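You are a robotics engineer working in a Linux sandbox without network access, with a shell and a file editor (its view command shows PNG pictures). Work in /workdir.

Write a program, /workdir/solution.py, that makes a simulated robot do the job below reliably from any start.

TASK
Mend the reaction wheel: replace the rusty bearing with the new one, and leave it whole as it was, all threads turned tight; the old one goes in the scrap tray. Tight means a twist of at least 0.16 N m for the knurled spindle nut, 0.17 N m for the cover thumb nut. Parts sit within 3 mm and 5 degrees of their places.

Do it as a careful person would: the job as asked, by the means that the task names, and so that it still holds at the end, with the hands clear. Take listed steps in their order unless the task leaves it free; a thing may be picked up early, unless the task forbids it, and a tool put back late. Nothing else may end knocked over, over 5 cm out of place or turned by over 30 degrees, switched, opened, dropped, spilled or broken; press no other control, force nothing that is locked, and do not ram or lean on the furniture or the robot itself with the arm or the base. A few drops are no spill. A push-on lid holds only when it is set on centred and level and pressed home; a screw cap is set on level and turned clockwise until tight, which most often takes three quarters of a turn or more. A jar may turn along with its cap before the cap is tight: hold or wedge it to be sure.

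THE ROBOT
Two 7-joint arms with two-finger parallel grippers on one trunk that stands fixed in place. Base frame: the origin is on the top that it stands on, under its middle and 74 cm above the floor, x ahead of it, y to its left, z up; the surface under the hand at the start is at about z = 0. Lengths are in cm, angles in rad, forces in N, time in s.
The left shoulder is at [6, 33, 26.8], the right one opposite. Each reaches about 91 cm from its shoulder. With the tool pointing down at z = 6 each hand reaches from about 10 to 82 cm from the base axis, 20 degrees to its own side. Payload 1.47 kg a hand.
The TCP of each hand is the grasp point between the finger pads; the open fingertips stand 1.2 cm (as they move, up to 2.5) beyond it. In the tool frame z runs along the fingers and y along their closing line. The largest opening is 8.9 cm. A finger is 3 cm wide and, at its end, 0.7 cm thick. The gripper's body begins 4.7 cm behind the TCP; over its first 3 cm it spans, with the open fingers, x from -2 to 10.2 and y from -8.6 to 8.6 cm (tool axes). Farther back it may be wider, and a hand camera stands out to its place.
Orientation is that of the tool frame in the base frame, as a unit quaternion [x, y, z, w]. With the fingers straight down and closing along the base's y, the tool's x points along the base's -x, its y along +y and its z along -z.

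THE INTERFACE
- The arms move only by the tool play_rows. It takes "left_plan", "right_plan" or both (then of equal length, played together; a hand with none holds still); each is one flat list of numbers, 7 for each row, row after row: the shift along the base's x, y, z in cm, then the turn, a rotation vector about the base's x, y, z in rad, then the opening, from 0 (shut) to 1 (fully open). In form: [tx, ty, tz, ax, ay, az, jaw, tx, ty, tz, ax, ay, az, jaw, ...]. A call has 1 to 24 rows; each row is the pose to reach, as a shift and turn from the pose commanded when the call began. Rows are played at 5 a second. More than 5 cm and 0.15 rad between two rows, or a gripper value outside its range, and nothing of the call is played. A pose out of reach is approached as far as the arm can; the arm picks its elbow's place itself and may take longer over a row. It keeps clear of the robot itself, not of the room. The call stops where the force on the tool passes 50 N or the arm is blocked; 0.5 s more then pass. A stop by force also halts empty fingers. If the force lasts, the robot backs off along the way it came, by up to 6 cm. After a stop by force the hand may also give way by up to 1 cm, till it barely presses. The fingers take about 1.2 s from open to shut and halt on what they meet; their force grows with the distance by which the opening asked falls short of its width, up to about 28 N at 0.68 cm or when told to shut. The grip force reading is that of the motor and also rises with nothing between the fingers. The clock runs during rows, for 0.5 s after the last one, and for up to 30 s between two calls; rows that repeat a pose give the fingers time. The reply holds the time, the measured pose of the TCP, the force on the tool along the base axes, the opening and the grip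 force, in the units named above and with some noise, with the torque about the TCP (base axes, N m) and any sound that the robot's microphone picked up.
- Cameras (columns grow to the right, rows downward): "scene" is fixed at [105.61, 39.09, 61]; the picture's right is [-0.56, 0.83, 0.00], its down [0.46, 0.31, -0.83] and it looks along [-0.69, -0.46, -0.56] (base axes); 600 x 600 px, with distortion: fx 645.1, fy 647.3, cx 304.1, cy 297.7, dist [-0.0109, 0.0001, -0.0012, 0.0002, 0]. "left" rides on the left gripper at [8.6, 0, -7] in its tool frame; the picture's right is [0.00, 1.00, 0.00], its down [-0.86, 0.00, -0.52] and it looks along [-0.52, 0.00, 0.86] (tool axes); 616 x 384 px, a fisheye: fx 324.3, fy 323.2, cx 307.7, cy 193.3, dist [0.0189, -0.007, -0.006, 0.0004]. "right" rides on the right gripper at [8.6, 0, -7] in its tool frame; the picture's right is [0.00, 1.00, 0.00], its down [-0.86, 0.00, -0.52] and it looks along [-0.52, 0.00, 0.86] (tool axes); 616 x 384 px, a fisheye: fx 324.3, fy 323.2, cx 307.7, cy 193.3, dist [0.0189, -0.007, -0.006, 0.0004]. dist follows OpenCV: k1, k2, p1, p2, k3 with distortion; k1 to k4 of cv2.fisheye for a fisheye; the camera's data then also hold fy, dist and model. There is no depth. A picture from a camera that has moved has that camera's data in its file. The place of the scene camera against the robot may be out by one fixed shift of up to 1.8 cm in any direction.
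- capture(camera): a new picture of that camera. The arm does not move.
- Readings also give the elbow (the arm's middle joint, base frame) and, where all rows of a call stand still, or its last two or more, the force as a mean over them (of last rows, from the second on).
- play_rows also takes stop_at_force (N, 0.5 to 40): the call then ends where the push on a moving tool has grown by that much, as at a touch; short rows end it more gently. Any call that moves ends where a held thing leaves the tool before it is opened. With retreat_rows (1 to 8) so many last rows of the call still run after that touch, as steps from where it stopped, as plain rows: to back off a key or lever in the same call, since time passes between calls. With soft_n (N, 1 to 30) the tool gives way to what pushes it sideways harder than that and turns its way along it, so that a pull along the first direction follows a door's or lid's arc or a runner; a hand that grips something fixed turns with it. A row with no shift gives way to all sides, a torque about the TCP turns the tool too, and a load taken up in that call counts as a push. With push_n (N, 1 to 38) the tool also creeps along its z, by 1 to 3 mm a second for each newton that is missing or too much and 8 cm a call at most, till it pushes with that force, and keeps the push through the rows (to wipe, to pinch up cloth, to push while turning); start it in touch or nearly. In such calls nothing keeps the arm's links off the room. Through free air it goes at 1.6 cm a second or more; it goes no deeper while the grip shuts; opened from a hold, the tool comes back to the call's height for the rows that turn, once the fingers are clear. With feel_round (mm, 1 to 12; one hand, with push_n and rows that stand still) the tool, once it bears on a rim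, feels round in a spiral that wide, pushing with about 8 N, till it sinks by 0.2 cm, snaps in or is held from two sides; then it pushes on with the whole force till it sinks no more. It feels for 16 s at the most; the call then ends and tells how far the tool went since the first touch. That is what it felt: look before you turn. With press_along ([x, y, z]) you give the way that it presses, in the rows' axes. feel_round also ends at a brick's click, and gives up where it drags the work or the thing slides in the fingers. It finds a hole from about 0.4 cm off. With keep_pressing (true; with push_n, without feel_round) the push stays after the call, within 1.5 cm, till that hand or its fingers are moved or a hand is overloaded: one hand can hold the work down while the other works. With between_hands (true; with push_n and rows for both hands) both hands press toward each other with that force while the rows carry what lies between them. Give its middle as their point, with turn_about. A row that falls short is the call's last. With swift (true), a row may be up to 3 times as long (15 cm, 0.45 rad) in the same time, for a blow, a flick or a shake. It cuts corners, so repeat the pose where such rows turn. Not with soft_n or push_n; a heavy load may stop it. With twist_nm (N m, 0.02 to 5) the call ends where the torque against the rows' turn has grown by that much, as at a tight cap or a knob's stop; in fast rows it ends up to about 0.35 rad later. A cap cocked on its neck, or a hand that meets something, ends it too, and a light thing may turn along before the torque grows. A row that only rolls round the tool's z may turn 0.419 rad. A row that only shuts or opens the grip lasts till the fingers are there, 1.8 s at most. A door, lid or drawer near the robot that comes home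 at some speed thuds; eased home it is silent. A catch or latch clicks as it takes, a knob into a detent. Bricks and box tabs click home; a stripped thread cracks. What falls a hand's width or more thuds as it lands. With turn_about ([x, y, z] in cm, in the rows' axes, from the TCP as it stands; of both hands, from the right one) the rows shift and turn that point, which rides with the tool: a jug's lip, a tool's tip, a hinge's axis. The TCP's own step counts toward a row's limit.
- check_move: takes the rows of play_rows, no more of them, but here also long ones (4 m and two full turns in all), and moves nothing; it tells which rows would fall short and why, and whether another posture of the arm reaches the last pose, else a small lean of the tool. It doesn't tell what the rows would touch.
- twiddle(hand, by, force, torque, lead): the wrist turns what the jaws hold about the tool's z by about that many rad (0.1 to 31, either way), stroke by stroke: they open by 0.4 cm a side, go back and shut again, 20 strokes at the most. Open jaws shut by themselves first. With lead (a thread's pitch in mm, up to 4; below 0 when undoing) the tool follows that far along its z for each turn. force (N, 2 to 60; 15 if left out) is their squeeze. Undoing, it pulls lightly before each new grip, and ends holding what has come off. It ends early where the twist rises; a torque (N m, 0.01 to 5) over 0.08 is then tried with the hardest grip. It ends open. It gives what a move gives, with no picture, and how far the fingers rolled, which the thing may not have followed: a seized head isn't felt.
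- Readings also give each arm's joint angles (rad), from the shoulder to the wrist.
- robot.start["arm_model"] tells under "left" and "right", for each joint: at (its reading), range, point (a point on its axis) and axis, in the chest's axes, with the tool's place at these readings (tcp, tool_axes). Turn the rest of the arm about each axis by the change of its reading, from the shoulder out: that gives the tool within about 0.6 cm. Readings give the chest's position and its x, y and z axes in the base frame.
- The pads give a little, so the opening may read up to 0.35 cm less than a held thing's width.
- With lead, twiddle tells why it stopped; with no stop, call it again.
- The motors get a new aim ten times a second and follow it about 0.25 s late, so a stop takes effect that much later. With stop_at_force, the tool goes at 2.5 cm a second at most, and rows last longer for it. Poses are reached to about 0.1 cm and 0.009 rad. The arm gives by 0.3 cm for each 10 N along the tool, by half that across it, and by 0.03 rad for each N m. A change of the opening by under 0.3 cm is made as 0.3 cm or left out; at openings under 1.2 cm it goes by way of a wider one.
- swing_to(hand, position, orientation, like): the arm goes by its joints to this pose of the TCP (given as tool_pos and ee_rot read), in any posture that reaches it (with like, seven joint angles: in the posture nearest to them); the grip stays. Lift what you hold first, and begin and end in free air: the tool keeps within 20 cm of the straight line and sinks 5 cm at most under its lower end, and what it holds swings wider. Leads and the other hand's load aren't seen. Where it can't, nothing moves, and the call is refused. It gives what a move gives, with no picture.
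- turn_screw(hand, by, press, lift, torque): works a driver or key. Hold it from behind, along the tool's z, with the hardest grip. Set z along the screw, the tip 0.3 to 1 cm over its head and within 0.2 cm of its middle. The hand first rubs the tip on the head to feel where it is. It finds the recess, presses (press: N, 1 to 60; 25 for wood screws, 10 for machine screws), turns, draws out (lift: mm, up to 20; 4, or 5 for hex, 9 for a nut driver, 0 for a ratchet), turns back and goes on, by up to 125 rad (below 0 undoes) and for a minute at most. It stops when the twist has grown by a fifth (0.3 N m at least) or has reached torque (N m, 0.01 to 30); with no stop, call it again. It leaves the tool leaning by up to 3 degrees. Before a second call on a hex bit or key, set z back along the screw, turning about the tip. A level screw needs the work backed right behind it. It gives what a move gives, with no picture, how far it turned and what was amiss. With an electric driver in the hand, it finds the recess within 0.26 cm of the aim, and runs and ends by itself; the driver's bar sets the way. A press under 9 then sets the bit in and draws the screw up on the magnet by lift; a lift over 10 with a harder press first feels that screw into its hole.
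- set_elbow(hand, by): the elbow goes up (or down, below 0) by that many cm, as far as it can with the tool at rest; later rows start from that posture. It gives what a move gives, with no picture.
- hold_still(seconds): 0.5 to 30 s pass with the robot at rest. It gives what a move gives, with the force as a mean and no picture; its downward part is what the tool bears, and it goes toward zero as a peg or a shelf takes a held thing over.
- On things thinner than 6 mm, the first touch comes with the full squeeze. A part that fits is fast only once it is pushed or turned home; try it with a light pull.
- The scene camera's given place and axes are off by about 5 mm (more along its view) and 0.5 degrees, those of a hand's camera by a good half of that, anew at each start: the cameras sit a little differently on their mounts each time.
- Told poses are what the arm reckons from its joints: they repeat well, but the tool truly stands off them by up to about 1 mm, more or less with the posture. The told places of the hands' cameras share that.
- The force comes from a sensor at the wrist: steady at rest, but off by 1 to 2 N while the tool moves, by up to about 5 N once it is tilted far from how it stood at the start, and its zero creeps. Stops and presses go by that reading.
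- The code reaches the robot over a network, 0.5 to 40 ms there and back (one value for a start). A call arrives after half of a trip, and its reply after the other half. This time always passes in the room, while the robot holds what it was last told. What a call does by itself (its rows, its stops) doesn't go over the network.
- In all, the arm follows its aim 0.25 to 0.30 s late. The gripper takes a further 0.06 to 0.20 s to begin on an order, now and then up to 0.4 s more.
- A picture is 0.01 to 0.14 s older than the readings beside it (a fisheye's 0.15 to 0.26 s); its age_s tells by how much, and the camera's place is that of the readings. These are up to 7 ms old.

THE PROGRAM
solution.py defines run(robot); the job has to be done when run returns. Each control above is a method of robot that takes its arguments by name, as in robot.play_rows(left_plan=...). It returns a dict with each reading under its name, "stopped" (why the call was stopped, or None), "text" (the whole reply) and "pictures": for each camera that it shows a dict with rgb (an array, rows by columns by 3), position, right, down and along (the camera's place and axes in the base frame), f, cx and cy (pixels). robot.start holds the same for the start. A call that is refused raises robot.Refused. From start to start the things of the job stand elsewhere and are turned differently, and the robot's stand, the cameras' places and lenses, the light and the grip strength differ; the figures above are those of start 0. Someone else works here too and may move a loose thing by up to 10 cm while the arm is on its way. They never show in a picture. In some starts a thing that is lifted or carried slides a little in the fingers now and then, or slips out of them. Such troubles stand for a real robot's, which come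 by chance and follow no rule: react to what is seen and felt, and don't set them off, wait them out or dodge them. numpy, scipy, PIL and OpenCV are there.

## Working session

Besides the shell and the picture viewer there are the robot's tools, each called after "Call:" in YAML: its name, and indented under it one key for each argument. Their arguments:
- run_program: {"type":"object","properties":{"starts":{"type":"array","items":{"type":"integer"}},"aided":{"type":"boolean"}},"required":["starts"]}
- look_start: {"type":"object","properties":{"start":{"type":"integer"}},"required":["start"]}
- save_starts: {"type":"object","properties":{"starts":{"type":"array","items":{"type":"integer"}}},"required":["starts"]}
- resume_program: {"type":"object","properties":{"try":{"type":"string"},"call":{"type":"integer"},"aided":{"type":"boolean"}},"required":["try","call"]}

Start 0 reads:
time_s: 0.0
left_tool_pos: [34.41, 18.76, 33.54]
left_ee_rot: [-0.002, 1.0, -0.001, 0.0]
left_wrist_force: [0.0, 0.0, 0.0]
left_wrist_torque: [0.0, 0.0, 0.0]
left_grip_width: 8.88
left_gripper_force: 0.0
left_joint angles: [1.077, -0.623, -0.438, 2.227, -0.25, 1.492, -2.407]
left_elbow: [1.69, 45.7, 53.39]
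right_tool_pos: [36.26, -14.94, 32.14]
right_ee_rot: [0.0, 1.0, 0.0, 0.001]
right_wrist_force: [0.0, 0.0, 0.0]
right_wrist_torque: [0.0, 0.0, 0.0]
right_grip_width: 8.88
right_gripper_force: 0.1
right_joint angles: [1.072, -0.482, -0.419, 2.185, -0.194, 1.403, -2.412]
right_elbow: [3.41, -42.19, 54.99]
chest position: [-0.01, -0.03, 26.81]
chest axes: [[1.0, 0.0004, 0.0], [-0.0004, 1.0, 0.0], [0.0, 0.0, 1.0]]
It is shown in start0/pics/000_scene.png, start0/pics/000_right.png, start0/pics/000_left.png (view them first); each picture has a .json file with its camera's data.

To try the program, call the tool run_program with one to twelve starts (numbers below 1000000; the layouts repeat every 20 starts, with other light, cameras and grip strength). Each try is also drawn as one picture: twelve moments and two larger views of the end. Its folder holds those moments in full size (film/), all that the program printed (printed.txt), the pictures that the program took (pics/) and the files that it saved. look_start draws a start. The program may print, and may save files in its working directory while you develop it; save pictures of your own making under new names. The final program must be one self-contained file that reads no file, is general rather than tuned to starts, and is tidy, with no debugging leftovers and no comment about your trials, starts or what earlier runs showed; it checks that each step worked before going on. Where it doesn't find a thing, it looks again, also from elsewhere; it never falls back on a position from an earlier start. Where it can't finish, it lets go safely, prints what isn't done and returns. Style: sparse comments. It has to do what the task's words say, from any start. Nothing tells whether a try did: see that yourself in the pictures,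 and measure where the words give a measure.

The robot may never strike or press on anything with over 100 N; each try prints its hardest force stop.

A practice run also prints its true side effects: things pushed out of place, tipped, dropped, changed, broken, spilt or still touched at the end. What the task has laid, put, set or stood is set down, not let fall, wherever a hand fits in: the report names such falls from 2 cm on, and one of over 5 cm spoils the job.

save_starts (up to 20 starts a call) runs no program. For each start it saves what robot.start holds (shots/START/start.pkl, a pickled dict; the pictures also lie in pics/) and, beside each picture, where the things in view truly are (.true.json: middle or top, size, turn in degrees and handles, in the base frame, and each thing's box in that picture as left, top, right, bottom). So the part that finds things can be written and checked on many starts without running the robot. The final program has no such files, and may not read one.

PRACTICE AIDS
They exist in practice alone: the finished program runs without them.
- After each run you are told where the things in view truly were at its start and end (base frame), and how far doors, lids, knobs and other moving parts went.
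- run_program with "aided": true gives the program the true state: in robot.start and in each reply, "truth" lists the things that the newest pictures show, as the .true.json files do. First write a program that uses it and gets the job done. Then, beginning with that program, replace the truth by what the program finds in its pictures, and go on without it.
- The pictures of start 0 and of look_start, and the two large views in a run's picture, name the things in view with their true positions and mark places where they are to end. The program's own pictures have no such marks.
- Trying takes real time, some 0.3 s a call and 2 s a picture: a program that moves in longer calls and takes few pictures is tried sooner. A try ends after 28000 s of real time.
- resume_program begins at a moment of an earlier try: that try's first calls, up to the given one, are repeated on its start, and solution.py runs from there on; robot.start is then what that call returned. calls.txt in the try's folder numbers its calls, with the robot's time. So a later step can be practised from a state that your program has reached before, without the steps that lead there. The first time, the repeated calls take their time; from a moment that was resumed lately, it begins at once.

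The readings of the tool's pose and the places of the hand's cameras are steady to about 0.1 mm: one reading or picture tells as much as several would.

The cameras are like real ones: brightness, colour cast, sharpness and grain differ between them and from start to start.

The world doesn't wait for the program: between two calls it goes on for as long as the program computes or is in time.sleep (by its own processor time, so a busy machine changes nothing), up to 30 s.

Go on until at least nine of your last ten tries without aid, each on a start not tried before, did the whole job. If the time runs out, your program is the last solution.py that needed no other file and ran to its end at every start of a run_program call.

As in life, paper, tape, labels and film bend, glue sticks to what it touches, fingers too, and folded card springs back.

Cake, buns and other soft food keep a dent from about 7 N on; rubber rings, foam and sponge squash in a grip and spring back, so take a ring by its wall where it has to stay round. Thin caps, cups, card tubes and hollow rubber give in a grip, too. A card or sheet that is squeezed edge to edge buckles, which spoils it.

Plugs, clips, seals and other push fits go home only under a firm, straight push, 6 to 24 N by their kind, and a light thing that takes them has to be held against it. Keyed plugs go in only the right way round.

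```bash
cd /workdir; ls -laR . | head -50; cat start0/pics/*.json; nproc; free -g; python3 -c "import cv2, scipy, numpy; print(cv2.__version__, scipy.__version__, numpy.__version__)"; pip list 2>/dev/null
```

```text
.:
total 16
drwxr-xr-x  4 agent agent 4096 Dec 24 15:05 .
drwxr-xr-x 22 root  root  4096 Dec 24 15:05 ..
drwxr-xr-x  2 agent agent 4096 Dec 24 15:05 pics
drwxr-xr-x  3 agent agent 4096 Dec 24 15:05 start0

./pics:
total 8
drwxr-xr-x 2 agent agent 4096 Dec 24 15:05 .
drwxr-xr-x 4 agent agent 4096 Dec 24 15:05 ..

./start0:
total 12
drwxr-xr-x 3 agent agent 4096 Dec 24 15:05 .
drwxr-xr-x 4 agent agent 4096 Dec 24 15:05 ..
drwxr-xr-x 2 agent agent 4096 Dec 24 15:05 pics

./start0/pics:
total 1276
drwxr-xr-x 2 agent agent   4096 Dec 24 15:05 .
drwxr-xr-x 3 agent agent   4096 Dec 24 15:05 ..
-rw-r--r-- 1 agent agent    266 Jan  1  1970 000_left.json
-rw-r--r-- 1 agent agent 349905 Jan  1  1970 000_left.png
-rw-r--r-- 1 agent agent    269 Jan  1  1970 000_right.json
-rw-r--r-- 1 agent agent 369465 Jan  1  1970 000_right.png
-rw-r--r-- 1 agent agent    274 Jan  1  1970 000_scene.json
-rw-r--r-- 1 agent agent 557594 Jan  1  1970 000_scene.png
{"position": [25.81, 18.81, 40.59], "right": [-0.0038, 1.0, -0.0011], "down": [0.857, 0.0038, 0.5153], "along": [0.5153, 0.0012, -0.857], "f": 324.3, "cx": 307.7, "cy": 193.3, "fy": 323.2, "dist": [0.0189, -0.007, -0.006, 0.0004], "model": "fisheye", "age_s": 0.236}{"position": [27.71, -14.93, 39.14], "right": [-0.0001, 1.0, 0.0012], "down": [0.8563, -0.0006, 0.5164], "along": [0.5164, 0.0011, -0.8563], "f": 324.3, "cx": 307.7, "cy": 193.3, "fy": 323.2, "dist": [0.0189, -0.007, -0.006, 0.0004], "model": "fisheye", "age_s": 0.168}{"position": [105.61, 39.09, 61.0], "right": [-0.5561, 0.8311, 0.0], "down": [0.4629, 0.3097, -0.8306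], "along": [-0.6903, -0.4619, -0.5569], "f": 645.1, "cx": 304.1, "cy": 297.7, "fy": 647.3, "dist": [-0.0109, 0.0001, -0.0012, 0.0002, 0], "model": "radial", "age_s": 0.135}2
               total        used        free      shared  buff/cache   available
Mem:               3           0           3           0           0           3
Swap:              0           0           0
4.12.0 1.16.1 2.3.5
```

View /workdir/start0/pics/000_scene.png

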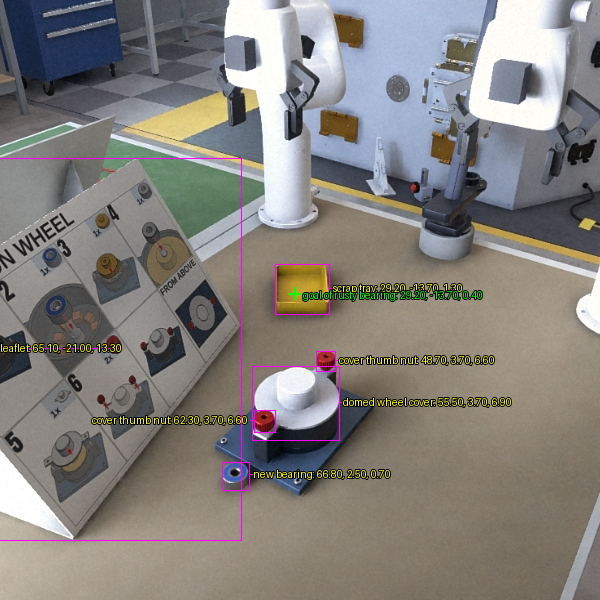

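View /workdir/start0/pics/000_right.png

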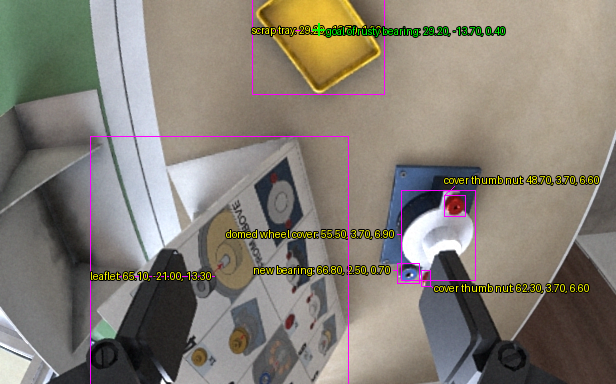

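View /workdir/start0/pics/000_left.png

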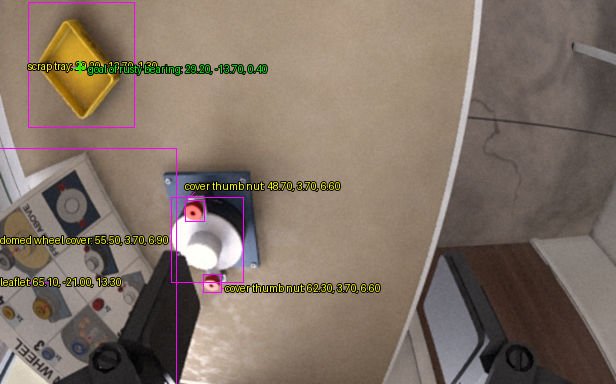

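Call:
save_starts:
  starts: [0,1,2,3,4,5,6,7,8,9,10,11,12,13,14,15,16,17,18,19]

```text
shots/0: start.pkl, pics/000_scene.true.json, pics/000_right.true.json, pics/000_left.true.json
shots/1: start.pkl, pics/000_scene.true.json, pics/000_right.true.json, pics/000_left.true.json
shots/2: start.pkl, pics/000_scene.true.json, pics/000_right.true.json, pics/000_left.true.json
shots/3: start.pkl, pics/000_scene.true.json, pics/000_right.true.json, pics/000_left.true.json
shots/4: start.pkl, pics/000_scene.true.json, pics/000_right.true.json, pics/000_left.true.json
shots/5: start.pkl, pics/000_scene.true.json, pics/000_right.true.json, pics/000_left.true.json
shots/6: start.pkl, pics/000_scene.true.json, pics/000_right.true.json, pics/000_left.true.json
shots/7: start.pkl, pics/000_scene.true.json, pics/000_right.true.json, pics/000_left.true.json
shots/8: start.pkl, pics/000_scene.true.json, pics/000_right.true.json, pics/000_left.true.json
shots/9: start.pkl, pics/000_scene.true.json, pics/000_right.true.json, pics/000_left.true.json
shots/10: start.pkl, pics/000_scene.true.json, pics/000_right.true.json, pics/000_left.true.json
shots/11: start.pkl, pics/000_scene.true.json, pics/000_right.true.json, pics/000_left.true.json
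shots/12: start.pkl, pics/000_scene.true.json, pics/000_right.true.json, pics/000_left.true.json
shots/13: start.pkl, pics/000_scene.true.json, pics/000_right.true.json, pics/000_left.true.json
shots/14: start.pkl, pics/000_scene.true.json, pics/000_right.true.json, pics/000_left.true.json
shots/15: start.pkl, pics/000_scene.true.json, pics/000_right.true.json, pics/000_left.true.json
shots/16: start.pkl, pics/000_scene.true.json, pics/000_right.true.json, pics/000_left.true.json
shots/17: start.pkl, pics/000_scene.true.json, pics/000_right.true.json, pics/000_left.true.json
shots/18: start.pkl, pics/000_scene.true.json, pics/000_right.true.json, pics/000_left.true.json
shots/19: start.pkl, pics/000_scene.true.json, pics/000_right.true.json, pics/000_left.true.json
```

```bash
cd /workdir; ls -R shots/0; cat shots/0/pics/000_scene.true.json; echo; python3 -c "
import pickle
d=pickle.load(open('shots/0/start.pkl','rb'))
for k,v in d.items():
    if k=='pictures':
        for c,p in v.items(): print(c,{a:(b if a!='rgb' else b.shape) for a,b in p.items()})
    else: print(k,':',v)
"
```

```text
shots/0:
pics
start.pkl

shots/0/pics:
000_left.json
000_left.png
000_left.true.json
000_right.json
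000_right.png
000_right.true.json
000_scene.json
000_scene.png
000_scene.true.json
{"time_s": 0.0, "things": [{"name": "new bearing", "centre": [66.8, 2.5, 0.7], "size": [3.2, 3.2, 1.4], "yaw": -43.0, "tilt": 0, "foot_top_z": [0.0, 1.4], "box": [222, 462, 249, 490]}, {"name": "domed wheel cover", "centre": [55.5, 3.7, 6.9], "size": [15.8, 10.8, 3.3], "yaw": -180.0, "tilt": 0, "foot_top_z": [5.2, 8.5], "box": [252, 366, 339, 440]}, {"name": "cover thumb nut", "centre": [62.3, 3.7, 6.6], "size": [2.4, 2.4, 2.0], "yaw": -180.0, "tilt": 0, "foot_top_z": [5.6, 7.6], "box": [254, 410, 275, 432]}, {"name": "cover thumb nut", "centre": [48.7, 3.7, 6.6], "size": [2.4, 2.4, 2.0], "yaw": -180.0, "tilt": 0, "foot_top_z": [5.6, 7.6], "box": [316, 351, 335, 371]}, {"name": "scrap", "top": [29.2, -13.7, 0.4], "size": [11.4, 8.4], "yaw": -144.0}, {"name": "scrap tray", "centre": [29.2, -13.7, 1.3], "size": [12.0, 9.0, 2.5], "yaw": -144.0, "tilt": 0, "foot_top_z": [0.0, 2.5], "box": [275, 264, 329, 314]}, {"name": "leaflet", "centre": [65.1, -21.0, 13.3], "size": [42.0, 19.3, 26.5], "yaw": -167.0, "tilt": 0, "foot_top_z": [0.0, 26.5], "box": [-2, 158, 241, 540]}]}
stopped : None
text : time_s: 0.0
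left_tool_pos: [34.41, 18.76, 33.54]
left_ee_rot: [-0.002, 1.0, -0.001, 0.0]
left_wrist_force: [0.0, 0.0, 0.0]
left_wrist_torque: [0.0, 0.0, 0.0]
left_grip_width: 8.88
left_gripper_force: 0.0
left_joint angles: [1.077, -0.623, -0.438, 2.227, -0.25, 1.492, -2.407]
left_elbow: [1.69, 45.7, 53.39]
right_tool_pos: [36.26, -14.94, 32.14]
right_ee_rot: [0.0, 1.0, 0.0, 0.001]
right_wrist_force: [0.0, 0.0, 0.0]
right_wrist_torque: [0.0, 0.0, 0.0]
right_grip_width: 8.88
right_gripper_force: 0.1
right_joint angles: [1.072, -0.482, -0.419, 2.185, -0.194, 1.403, -2.412]
right_elbow: [3.41, -42.19, 54.99]
chest position: [-0.01, -0.03, 26.81]
chest axes: [[1.0, 0.0004, 0.0], [-0.0004, 1.0, 0.0], [0.0, 0.0, 1.0]]
time_s : 0.0
left_tool_pos : [34.41, 18.76, 33.54]
left_ee_rot : [-0.002, 1.0, -0.001, 0.0]
left_wrist_force : [0.0, 0.0, 0.0]
left_wrist_torque : [0.0, 0.0, 0.0]
left_grip_width : 8.88
left_gripper_force : 0.0
left_joint angles : [1.077, -0.623, -0.438, 2.227, -0.25, 1.492, -2.407]
left_elbow : [1.69, 45.7, 53.39]
right_tool_pos : [36.26, -14.94, 32.14]
right_ee_rot : [0.0, 1.0, 0.0, 0.001]
right_wrist_force : [0.0, 0.0, 0.0]
right_wrist_torque : [0.0, 0.0, 0.0]
right_grip_width : 8.88
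right_gripper_force : 0.1
right_joint angles : [1.072, -0.482, -0.419, 2.185, -0.194, 1.403, -2.412]
right_elbow : [3.41, -42.19, 54.99]
chest position : [-0.01, -0.03, 26.81]
chest axes : [[1.0, 0.0004, 0.0], [-0.0004, 1.0, 0.0], [0.0, 0.0, 1.0]]
scene {'position': array([105.61,  39.09,  61.  ]), 'right': array([-0.5561,  0.8311,  0.    ]), 'down': array([ 0.4629,  0.3097, -0.8306]), 'along': array([-0.6903, -0.4619, -0.5569]), 'f': 645.1, 'cx': 304.1, 'cy': 297.7, 'fy': 647.3, 'dist': array([-0.0109,  0.0001, -0.0012,  0.0002,  0.    ]), 'model': 'radial', 'age_s': 0.135, 'rgb': (600, 600, 3)}
right {'position': array([ 27.71, -14.93,  39.14]), 'right': array([-1.0e-04,  1.0e+00,  1.2e-03]), 'down': array([ 8.563e-01, -6.000e-04,  5.164e-01]), 'along': array([ 0.5164,  0.0011, -0.8563]), 'f': 324.3, 'cx': 307.7, 'cy': 193.3, 'fy': 323.2, 'dist': array([ 0.0189, -0.007 , -0.006 ,  0.0004]), 'model': 'fisheye', 'age_s': 0.168, 'rgb': (384, 616, 3)}
left {'position': array([25.81, 18.81, 40.59]), 'right': array([-0.0038,  1.    , -0.0011]), 'down': array([0.857 , 0.0038, 0.5153]), 'along': array([ 0.5153,  0.0012, -0.857 ]), 'f': 324.3, 'cx': 307.7, 'cy': 193.3, 'fy': 323.2, 'dist': array([ 0.0189, -0.007 , -0.006 ,  0.0004]), 'model': 'fisheye', 'age_s': 0.236, 'rgb': (384, 616, 3)}
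arm_model : {'left': {'at': [1.07634, -0.62308, -0.43755, 2.22774, -0.24923, 1.49226, -2.40629], 'range': [[-3.05433, 3.05433], [-2.02458, 2.05949], [-3.05433, 3.05433], [-0.05236, 3.15905], [-3.05433, 3.05433], [-1.65806, 3.10669], [-3.05433, 3.05433]], 'point': [[6.0, 33.0, 0.0], [6.0, 33.0, 0.0], [-2.11, 48.05, 23.8], [1.68, 45.71, 26.57], [28.77, 23.9, 31.41], [28.77, 23.9, 31.41], [34.42, 18.79, 21.72]], 'axis': [[0.0, 0.0, -1.0], [0.8802, 0.4746, 0.0], [0.2769, -0.5136, -0.8121], [0.634, 0.7328, -0.2472], [-0.7409, 0.6671, 0.0774], [0.669, 0.7432, -0.0014], [0.0002, 0.0018, 1.0]], 'slides': [False, False, False, False, False, False, False], 'tcp': [34.41, 18.77, 6.74], 'tool_axes': [[-1.0, -0.0024, 0.0002], [-0.0024, 1.0, -0.0018], [-0.0002, -0.0018, -1.0]]}, 'right': {'at': [1.07216, -0.48223, -0.41975, 2.18602, -0.19303, 1.40359, -2.41239], 'range': [[-3.05433, 3.05433], [-2.02458, 2.05949], [-3.05433, 3.05433], [-0.05236, 3.15905], [-3.05433, 3.05433], [-1.65806, 3.10669], [-3.05433, 3.05433]], 'point': [[6.0, -33.0, 0.0], [6.0, -33.0, 0.0], [-0.5, -44.93, 25.96], [3.41, -42.23, 28.19], [30.56, -20.02, 30.02], [30.56, -20.02, 30.02], [36.24, -14.96, 20.33]], 'axis': [[0.0, 0.0, 1.0], [-0.8782, 0.4783, 0.0], [-0.2218, -0.4073, 0.8859], [-0.6293, 0.7538, 0.189], [0.7363, 0.6562, -0.1654], [-0.6654, 0.7465, -0.0003], [0.0009, 0.0005, -1.0]], 'slides': [False, False, False, False, False, False, False], 'tcp': [36.25, -14.96, 5.35], 'tool_axes': [[-1.0, 0.0012, -0.0009], [0.0012, 1.0, 0.0005], [0.0009, 0.0005, -1.0]]}}
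```

```bash
cd /workdir; mkdir -p v; python3 -c "
from PIL import Image
for g in range(2):
    W=Image.new('RGB',(2000,800))
    for i in range(10):
        im=Image.open(f'shots/{g*10+i}/pics/000_scene.png').resize((400,400))
        W.paste(im,((i%5)*400,(i//5)*400))
    W.save(f'v/m{g}.png')
"
```

```text
(no output)
```

View /workdir/v/m0.png

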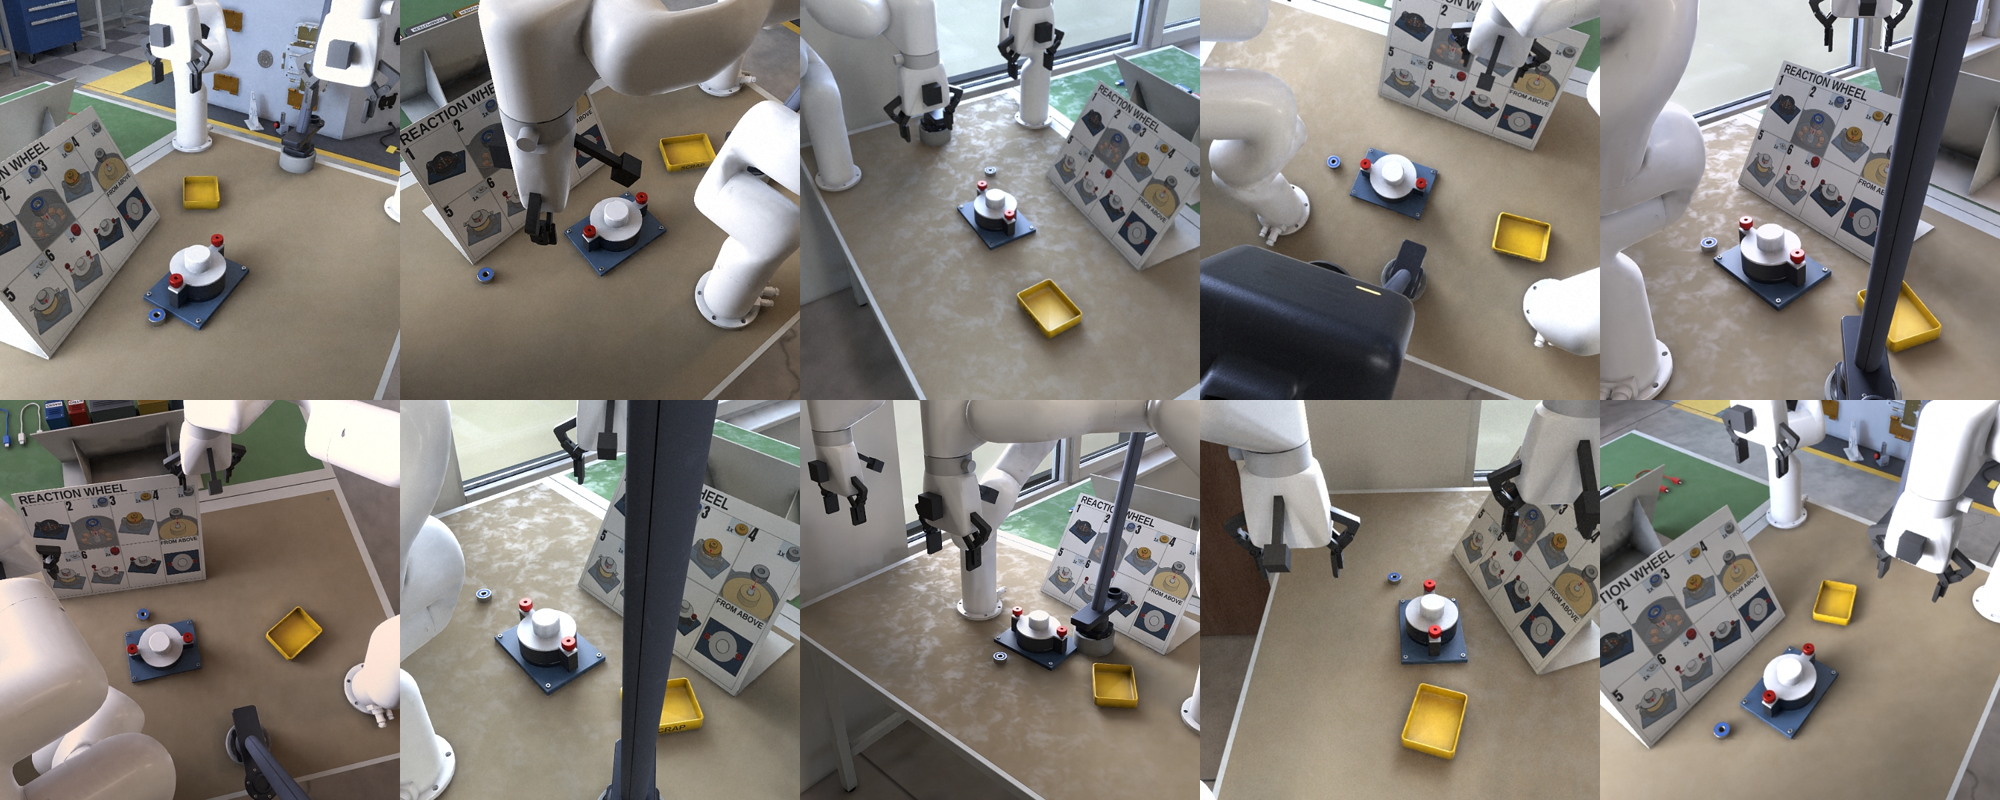

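View /workdir/v/m1.png

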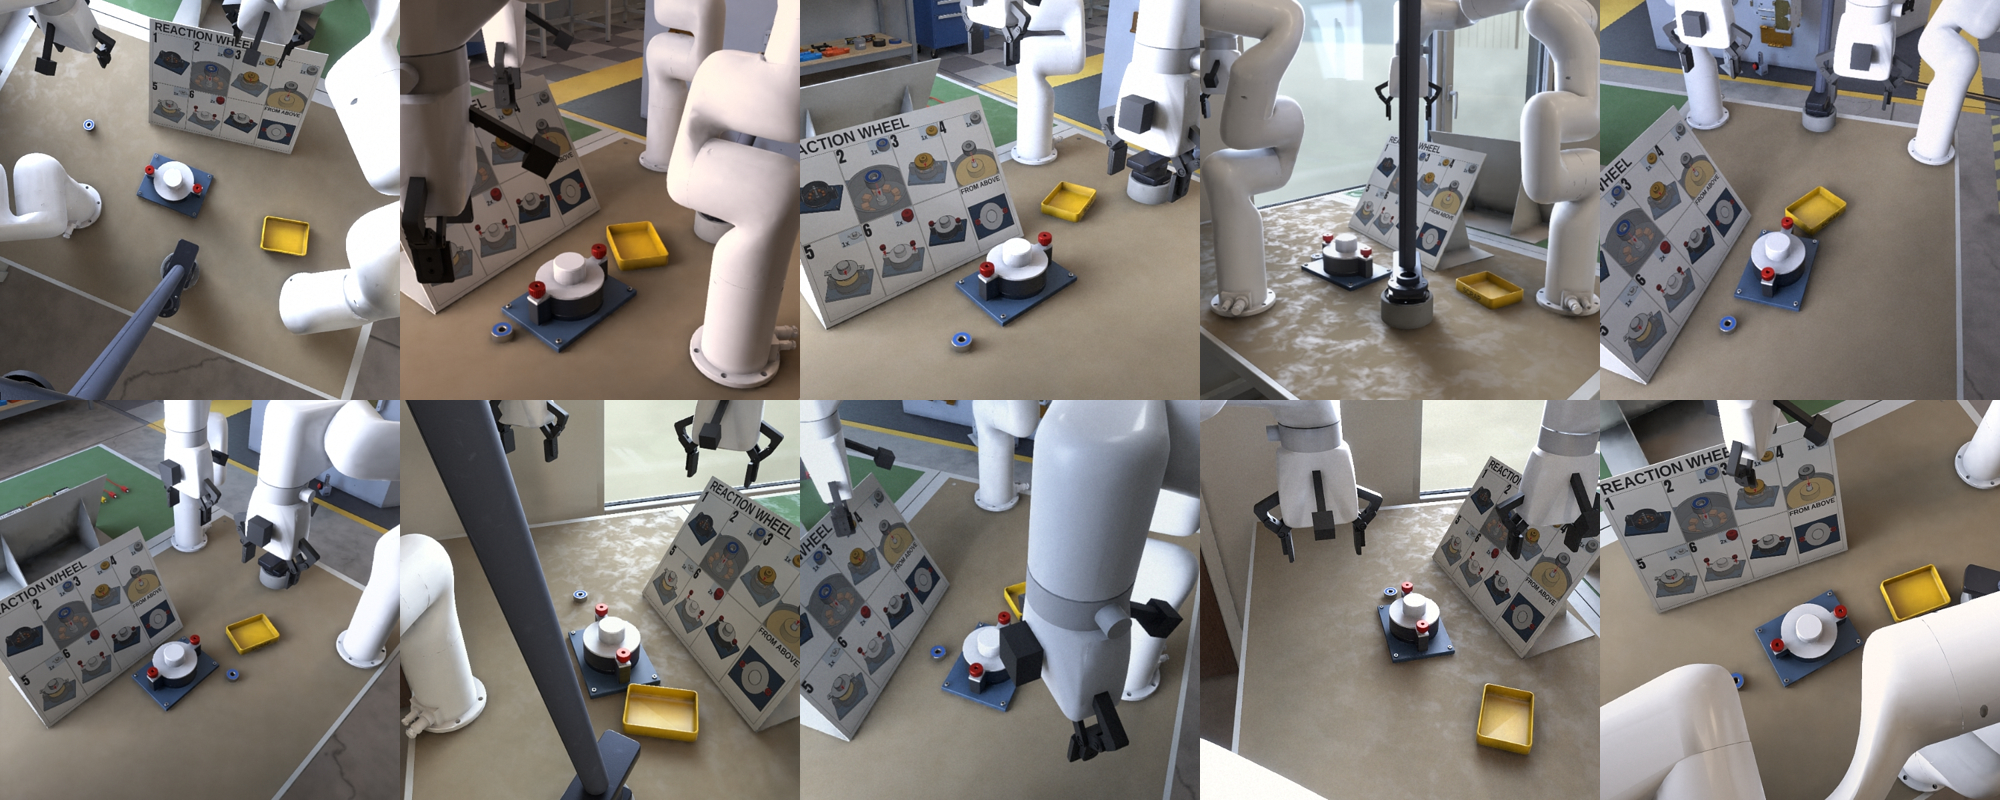

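```bash
cd /workdir; python3 -c "
import json,pickle
for s in range(20):
    T={}
    for c in ['scene','left','right']:
        for t in json.load(open(f'shots/{s}/pics/000_{c}.true.json'))['things']:
            T[(t['name'],tuple(t.get('centre',t.get('top'))))]=t
    d=pickle.load(open(f'shots/{s}/start.pkl','rb'))
    print(s, 'L',d['left_tool_pos'],d['left_ee_rot'],'R',d['right_tool_pos'],d['chest position'], d['pictures']['left']['f'],d['pictures']['right']['f'], d['pictures']['left']['rgb'].shape)
    print('    ',' | '.join(f\"{k[0][:12]} {list(k[1])} {t['yaw']}\" for k,t in sorted(T.items()) if k[0]!='scrap'))
"
```

```text
0 L [34.41, 18.76, 33.54] [-0.002, 1.0, -0.001, 0.0] R [36.26, -14.94, 32.14] [-0.01, -0.03, 26.81] 324.3 324.3 (384, 616, 3)
     cover thumb  [48.7, 3.7, 6.6] -180.0 | cover thumb  [62.3, 3.7, 6.6] -180.0 | domed wheel  [55.5, 3.7, 6.9] -180.0 | leaflet [65.1, -21.0, 13.3] -167.0 | new bearing [66.8, 2.5, 0.7] -43.0 | scrap tray [29.2, -13.7, 1.3] -144.0
1 L [36.67, 40.85, 36.88] [0.0, 1.0, 0.0, 0.0] R [38.81, 5.19, 33.83] [-0.01, 0.02, 26.81] 324.3 324.3 (384, 616, 3)
     cover thumb  [24.7, 15.8, 6.6] -135.0 | cover thumb  [34.4, 25.5, 6.6] -135.0 | domed wheel  [29.6, 20.6, 6.9] -135.0 | leaflet [52.5, 10.0, 13.3] -127.0 | new bearing [54.2, 34.7, 0.7] 31.0 | scrap tray [14.6, -3.8, 1.3] -162.0
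2 L [37.87, 9.82, 36.06] [0.0, 1.0, 0.001, 0.001] R [42.23, -18.88, 30.59] [-0.01, 0.01, 26.8] 324.3 324.3 (384, 616, 3)
     cover thumb  [37.7, -3.7, 6.6] 0.0 | cover thumb  [51.3, -3.7, 6.6] 0.0 | domed wheel  [44.5, -3.7, 6.9] 0.0 | leaflet [56.4, 26.5, 13.3] -4.0 | new bearing [25.8, 5.3, 0.7] 6.0
3 L [43.84, 45.61, 28.53] [0.001, 1.0, 0.0, 0.0] R [39.03, -3.16, 32.02] [-0.01, 0.01, 26.79] 324.3 324.3 (384, 616, 3)
     cover thumb  [21.3, 3.7, 6.6] -90.0 | cover thumb  [21.3, 17.3, 6.6] -90.0 | domed wheel  [21.3, 10.5, 6.9] -90.0 | leaflet [51.4, 1.7, 13.3] -92.0 | new bearing [21.1, 26.2, 0.7] -132.0 | scrap tray [18.8, -22.1, 1.3] -84.0
4 L [34.59, 45.0, 34.43] [0.0, 1.0, 0.0, 0.0] R [46.24, -1.42, 36.74] [0.01, -0.01, 26.81] 324.3 324.3 (384, 616, 3)
     cover thumb  [24.7, 8.8, 6.6] -135.0 | cover thumb  [34.4, 18.4, 6.6] -135.0 | domed wheel  [29.6, 13.6, 6.9] -135.0 | leaflet [51.5, 1.9, 13.3] -137.0 | new bearing [35.6, 26.0, 0.7] -25.0
5 L [38.37, 37.14, 29.68] [-0.002, 1.0, 0.001, 0.001] R [54.99, -1.7, 28.18] [-0.01, -0.01, 26.81] 324.3 324.3 (384, 616, 3)
     cover thumb  [26.3, 8.7, 6.6] -90.0 | cover thumb  [26.3, 22.3, 6.6] -90.0 | domed wheel  [26.3, 15.5, 6.9] -90.0 | leaflet [54.5, 20.7, 13.3] -94.0 | new bearing [36.8, 18.9, 0.7] -25.0 | wiring chart [83.6, 15.5, 13.3] 90.0
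6 L [38.79, 46.44, 32.3] [0.0, 1.0, 0.0, 0.0] R [38.71, 5.85, 33.46] [-0.01, 0.0, 26.82] 324.3 324.3 (384, 616, 3)
     cover thumb  [28.3, 12.3, 6.6] -135.0 | cover thumb  [37.9, 21.9, 6.6] -135.0 | domed wheel  [33.1, 17.1, 6.9] -135.0 | leaflet [45.9, -7.7, 13.3] -133.0 | new bearing [47.2, 33.7, 0.7] 105.0 | scrap tray [20.6, -3.9, 1.3] -75.0
7 L [38.42, -7.54, 36.88] [0.0, 1.0, 0.0, 0.001] R [37.49, -41.6, 35.39] [-0.0, 0.01, 26.77] 324.3 324.3 (384, 616, 3)
     cover thumb  [8.7, -17.3, 6.6] 90.0 | cover thumb  [8.7, -3.7, 6.6] 90.0 | domed wheel  [8.7, -10.5, 6.9] 90.0 | new bearing [20.0, -13.2, 0.7] -2.0
8 L [39.63, 24.07, 30.76] [0.0, 1.0, -0.001, 0.002] R [38.19, -8.58, 36.95] [0.01, -0.01, 26.8] 324.3 324.3 (384, 616, 3)
     cover thumb  [48.7, 3.7, 6.6] -180.0 | cover thumb  [62.3, 3.7, 6.6] -180.0 | domed wheel  [55.5, 3.7, 6.9] -180.0 | leaflet [65.6, -19.1, 13.3] -164.0 | new bearing [72.3, 11.2, 0.7] -71.0 | scrap tray [33.2, 4.7, 1.3] 161.0
9 L [42.11, 19.2, 30.7] [-0.001, 1.0, 0.0, 0.001] R [35.72, -16.27, 37.58] [0.0, 0.01, 26.8] 324.3 324.3 (384, 616, 3)
     cover thumb  [48.7, 3.7, 6.6] -180.0 | cover thumb  [62.3, 3.7, 6.6] -180.0 | domed wheel  [55.5, 3.7, 6.9] -180.0 | leaflet [60.1, -19.8, 13.3] 177.0 | new bearing [70.9, -1.9, 0.7] -11.0 | scrap tray [29.5, -1.1, 1.3] -160.0
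10 L [32.86, 32.65, 35.45] [0.0, 1.0, 0.0, 0.001] R [46.24, -0.38, 37.67] [-0.0, 0.0, 26.8] 324.3 324.3 (384, 616, 3)
     cover thumb  [21.3, 3.7, 6.6] -90.0 | cover thumb  [21.3, 17.3, 6.6] -90.0 | domed wheel  [21.3, 10.5, 6.9] -90.0 | leaflet [48.3, 5.5, 13.3] -81.0 | new bearing [28.5, 40.4, 0.7] 24.0
11 L [40.36, 45.91, 29.44] [0.0, 1.0, 0.0, 0.0] R [38.99, 3.75, 30.26] [-0.01, -0.01, 26.8] 324.3 324.3 (384, 616, 3)
     cover thumb  [24.7, 15.8, 6.6] -135.0 | cover thumb  [34.4, 25.5, 6.6] -135.0 | domed wheel  [29.6, 20.6, 6.9] -135.0 | leaflet [44.3, 0.5, 13.3] -131.0 | new bearing [39.8, 27.7, 0.7] -130.0 | scrap tray [17.3, 6.1, 1.3] -81.0
12 L [40.19, 23.02, 28.0] [-0.001, 1.0, -0.001, 0.0] R [37.12, -12.51, 37.07] [0.0, -0.01, 26.79] 324.3 324.3 (384, 616, 3)
     cover thumb  [38.7, 3.7, 6.6] -180.0 | cover thumb  [52.3, 3.7, 6.6] -180.0 | domed wheel  [45.5, 3.7, 6.9] -180.0 | leaflet [55.3, -16.4, 13.3] 178.0 | new bearing [61.8, 9.1, 0.7] 6.0 | scrap tray [18.4, -8.5, 1.3] -159.0
13 L [39.83, 44.12, 35.02] [0.0, 1.0, 0.0, 0.0] R [46.25, -1.04, 33.84] [0.01, -0.02, 26.8] 324.3 324.3 (384, 616, 3)
     cover thumb  [17.7, 8.8, 6.6] -135.0 | cover thumb  [27.3, 18.4, 6.6] -135.0 | domed wheel  [22.5, 13.6, 6.9] -135.0 | leaflet [44.7, -3.1, 13.3] -146.0 | new bearing [29.6, 21.5, 0.7] -69.0 | wiring chart [63.0, -27.0, 13.3] 45.0
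14 L [36.33, 14.6, 30.87] [0.0, 1.0, 0.001, 0.001] R [36.39, -14.53, 33.3] [0.0, 0.0, 26.81] 324.3 324.3 (384, 616, 3)
     cover thumb  [48.7, 3.7, 6.6] -180.0 | cover thumb  [62.3, 3.7, 6.6] -180.0 | domed wheel  [55.5, 3.7, 6.9] -180.0 | leaflet [62.5, -18.3, 13.3] 174.0 | new bearing [70.8, -1.6, 0.7] 92.0 | scrap tray [37.8, 7.5, 1.3] 148.0
15 L [34.33, 18.89, 37.58] [0.002, 1.0, 0.0, 0.0] R [31.67, -4.77, 37.55] [0.0, 0.01, 26.8] 324.3 324.3 (384, 616, 3)
     cover thumb  [38.7, 3.7, 6.6] -180.0 | cover thumb  [52.3, 3.7, 6.6] -180.0 | domed wheel  [45.5, 3.7, 6.9] -180.0 | leaflet [55.4, -15.0, 13.3] -180.0 | new bearing [36.5, 14.8, 0.7] 29.0 | scrap tray [23.2, 9.9, 1.3] 160.0
16 L [38.98, 36.02, 34.38] [0.0, 1.0, 0.0, 0.0] R [46.21, 2.2, 33.54] [-0.0, -0.0, 26.79] 324.3 324.3 (384, 616, 3)
     cover thumb  [24.7, 8.8, 6.6] -135.0 | cover thumb  [34.4, 18.4, 6.6] -135.0 | domed wheel  [29.6, 13.6, 6.9] -135.0 | leaflet [45.9, -5.0, 13.3] -130.0 | new bearing [43.5, 29.0, 0.7] -34.0 | scrap tray [21.0, -0.3, 1.3] 109.0
17 L [35.47, 53.35, 37.19] [0.0, 1.0, 0.001, 0.001] R [49.17, 0.91, 28.94] [-0.02, -0.01, 26.81] 324.3 324.3 (384, 616, 3)
     cover thumb  [24.7, 15.8, 6.6] -135.0 | cover thumb  [34.4, 25.5, 6.6] -135.0 | domed wheel  [29.6, 20.6, 6.9] -135.0 | leaflet [51.2, 4.6, 13.3] -133.0 | new bearing [38.5, 14.3, 0.7] -36.0 | wiring chart [70.1, -19.9, 13.3] 45.0
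18 L [41.14, 21.19, 31.74] [0.0, 1.0, 0.0, 0.0] R [37.39, -11.86, 30.24] [0.01, 0.02, 26.79] 324.3 324.3 (384, 616, 3)
     cover thumb  [48.7, 3.7, 6.6] -180.0 | cover thumb  [62.3, 3.7, 6.6] -180.0 | domed wheel  [55.5, 3.7, 6.9] -180.0 | leaflet [64.2, -21.4, 13.3] -170.0 | new bearing [69.0, 6.2, 0.7] 26.0 | scrap tray [28.3, -6.3, 1.3] 152.0
19 L [41.3, 45.85, 35.76] [0.001, 1.0, -0.001, 0.0] R [46.25, 0.99, 34.89] [0.0, -0.01, 26.8] 324.3 324.3 (384, 616, 3)
     cover thumb  [28.3, 12.3, 6.6] -135.0 | cover thumb  [37.9, 21.9, 6.6] -135.0 | domed wheel  [33.1, 17.1, 6.9] -135.0 | leaflet [53.0, 1.0, 13.3] -144.0 | new bearing [44.3, 29.7, 0.7] 6.0
```

```bash
cd /workdir; python3 -c "
from PIL import Image
a=Image.open('shots/19/pics/000_scene.png').crop((0,20,390,330)).resize((1170,930),Image.LANCZOS)
a.save('v/a.png')
a=Image.open('shots/12/pics/000_scene.png').crop((0,130,450,560)).resize((1350,1290),Image.LANCZOS)
a.save('v/b.png')
"
```

```text
(no output)
```

View /workdir/v/b.png

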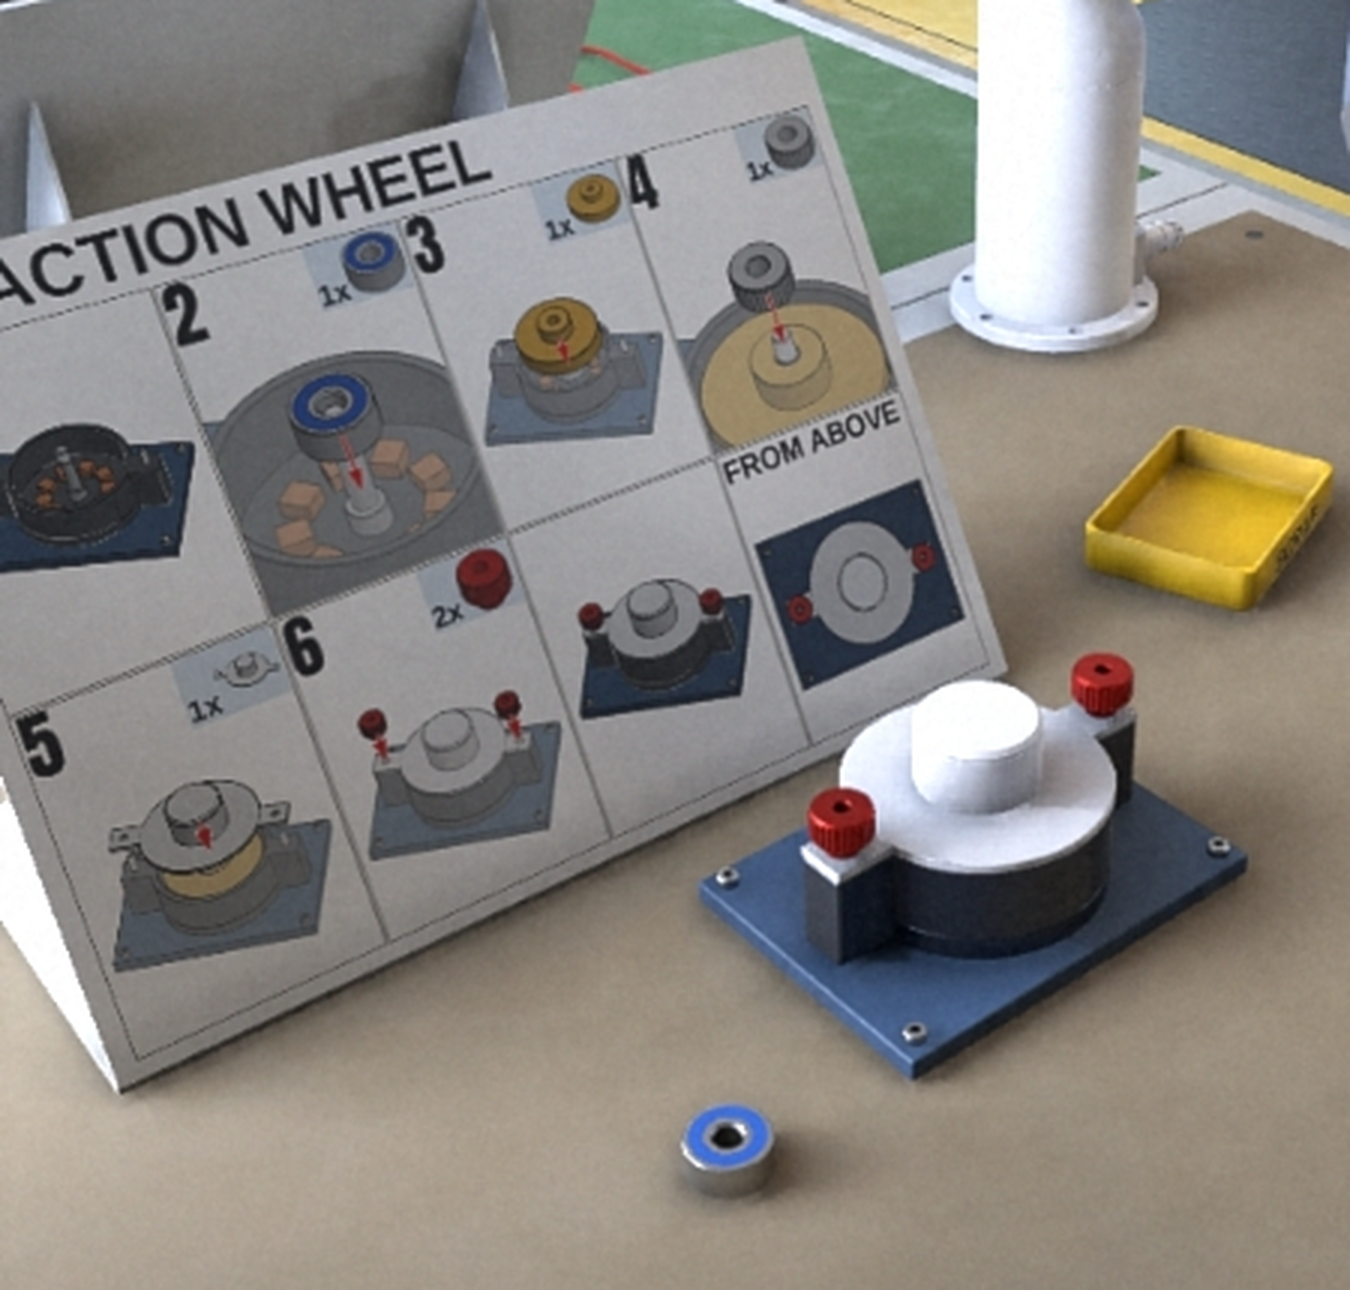

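Call:
look_start:
  start: 7

```text
time_s: 0.0
left_tool_pos: [38.42, -7.54, 36.88]
left_ee_rot: [0.0, 1.0, 0.0, 0.001]
left_wrist_force: [0.0, 0.0, 0.0]
left_wrist_torque: [0.0, 0.0, 0.0]
left_grip_width: 8.88
left_gripper_force: 0.1
left_joint angles: [0.777, 0.159, 0.136, 1.445, -0.023, 1.538, -2.231]
left_elbow: [12.5, 25.6, 54.89]
right_tool_pos: [37.49, -41.6, 35.39]
right_ee_rot: [0.0, 1.0, 0.0, 0.0]
right_wrist_force: [0.0, 0.0, 0.0]
right_wrist_torque: [0.0, 0.0, 0.0]
right_grip_width: 8.88
right_gripper_force: 0.1
right_joint angles: [-1.014, -0.618, 0.52, 2.143, 0.293, 1.552, 2.559]
right_elbow: [1.18, -20.39, 53.31]
chest position: [-0.0, 0.01, 26.77]
chest axes: [[1.0, 0.0, 0.0], [0.0, 1.0, 0.0], [0.0, 0.0, 1.0]]
pictures: runs/002_start7/pics/000_scene.png, runs/002_start7/pics/000_right.png, runs/002_start7/pics/000_left.png
```

View /workdir/runs/002_start7/pics/000_scene.png

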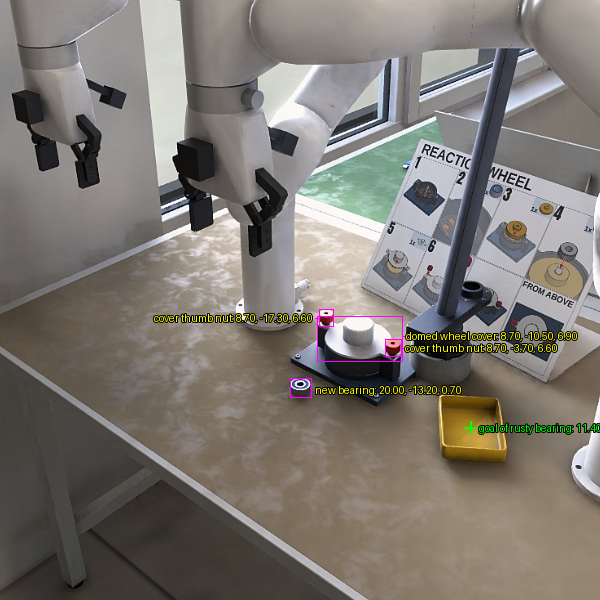

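```bash
cd /workdir; python3 -c "
from PIL import Image
for g in range(2):
    W=Image.new('RGB',(4*462,5*288))
    for i in range(10):
      for j,c in enumerate(['right','left']):
        im=Image.open(f'shots/{g*10+i}/pics/000_{c}.png').resize((462,288))
        W.paste(im,(((i%2)*2+j)*462,(i//2)*288))
    W.save(f'v/m{g}.png')
"
```

```text
(no output)
```

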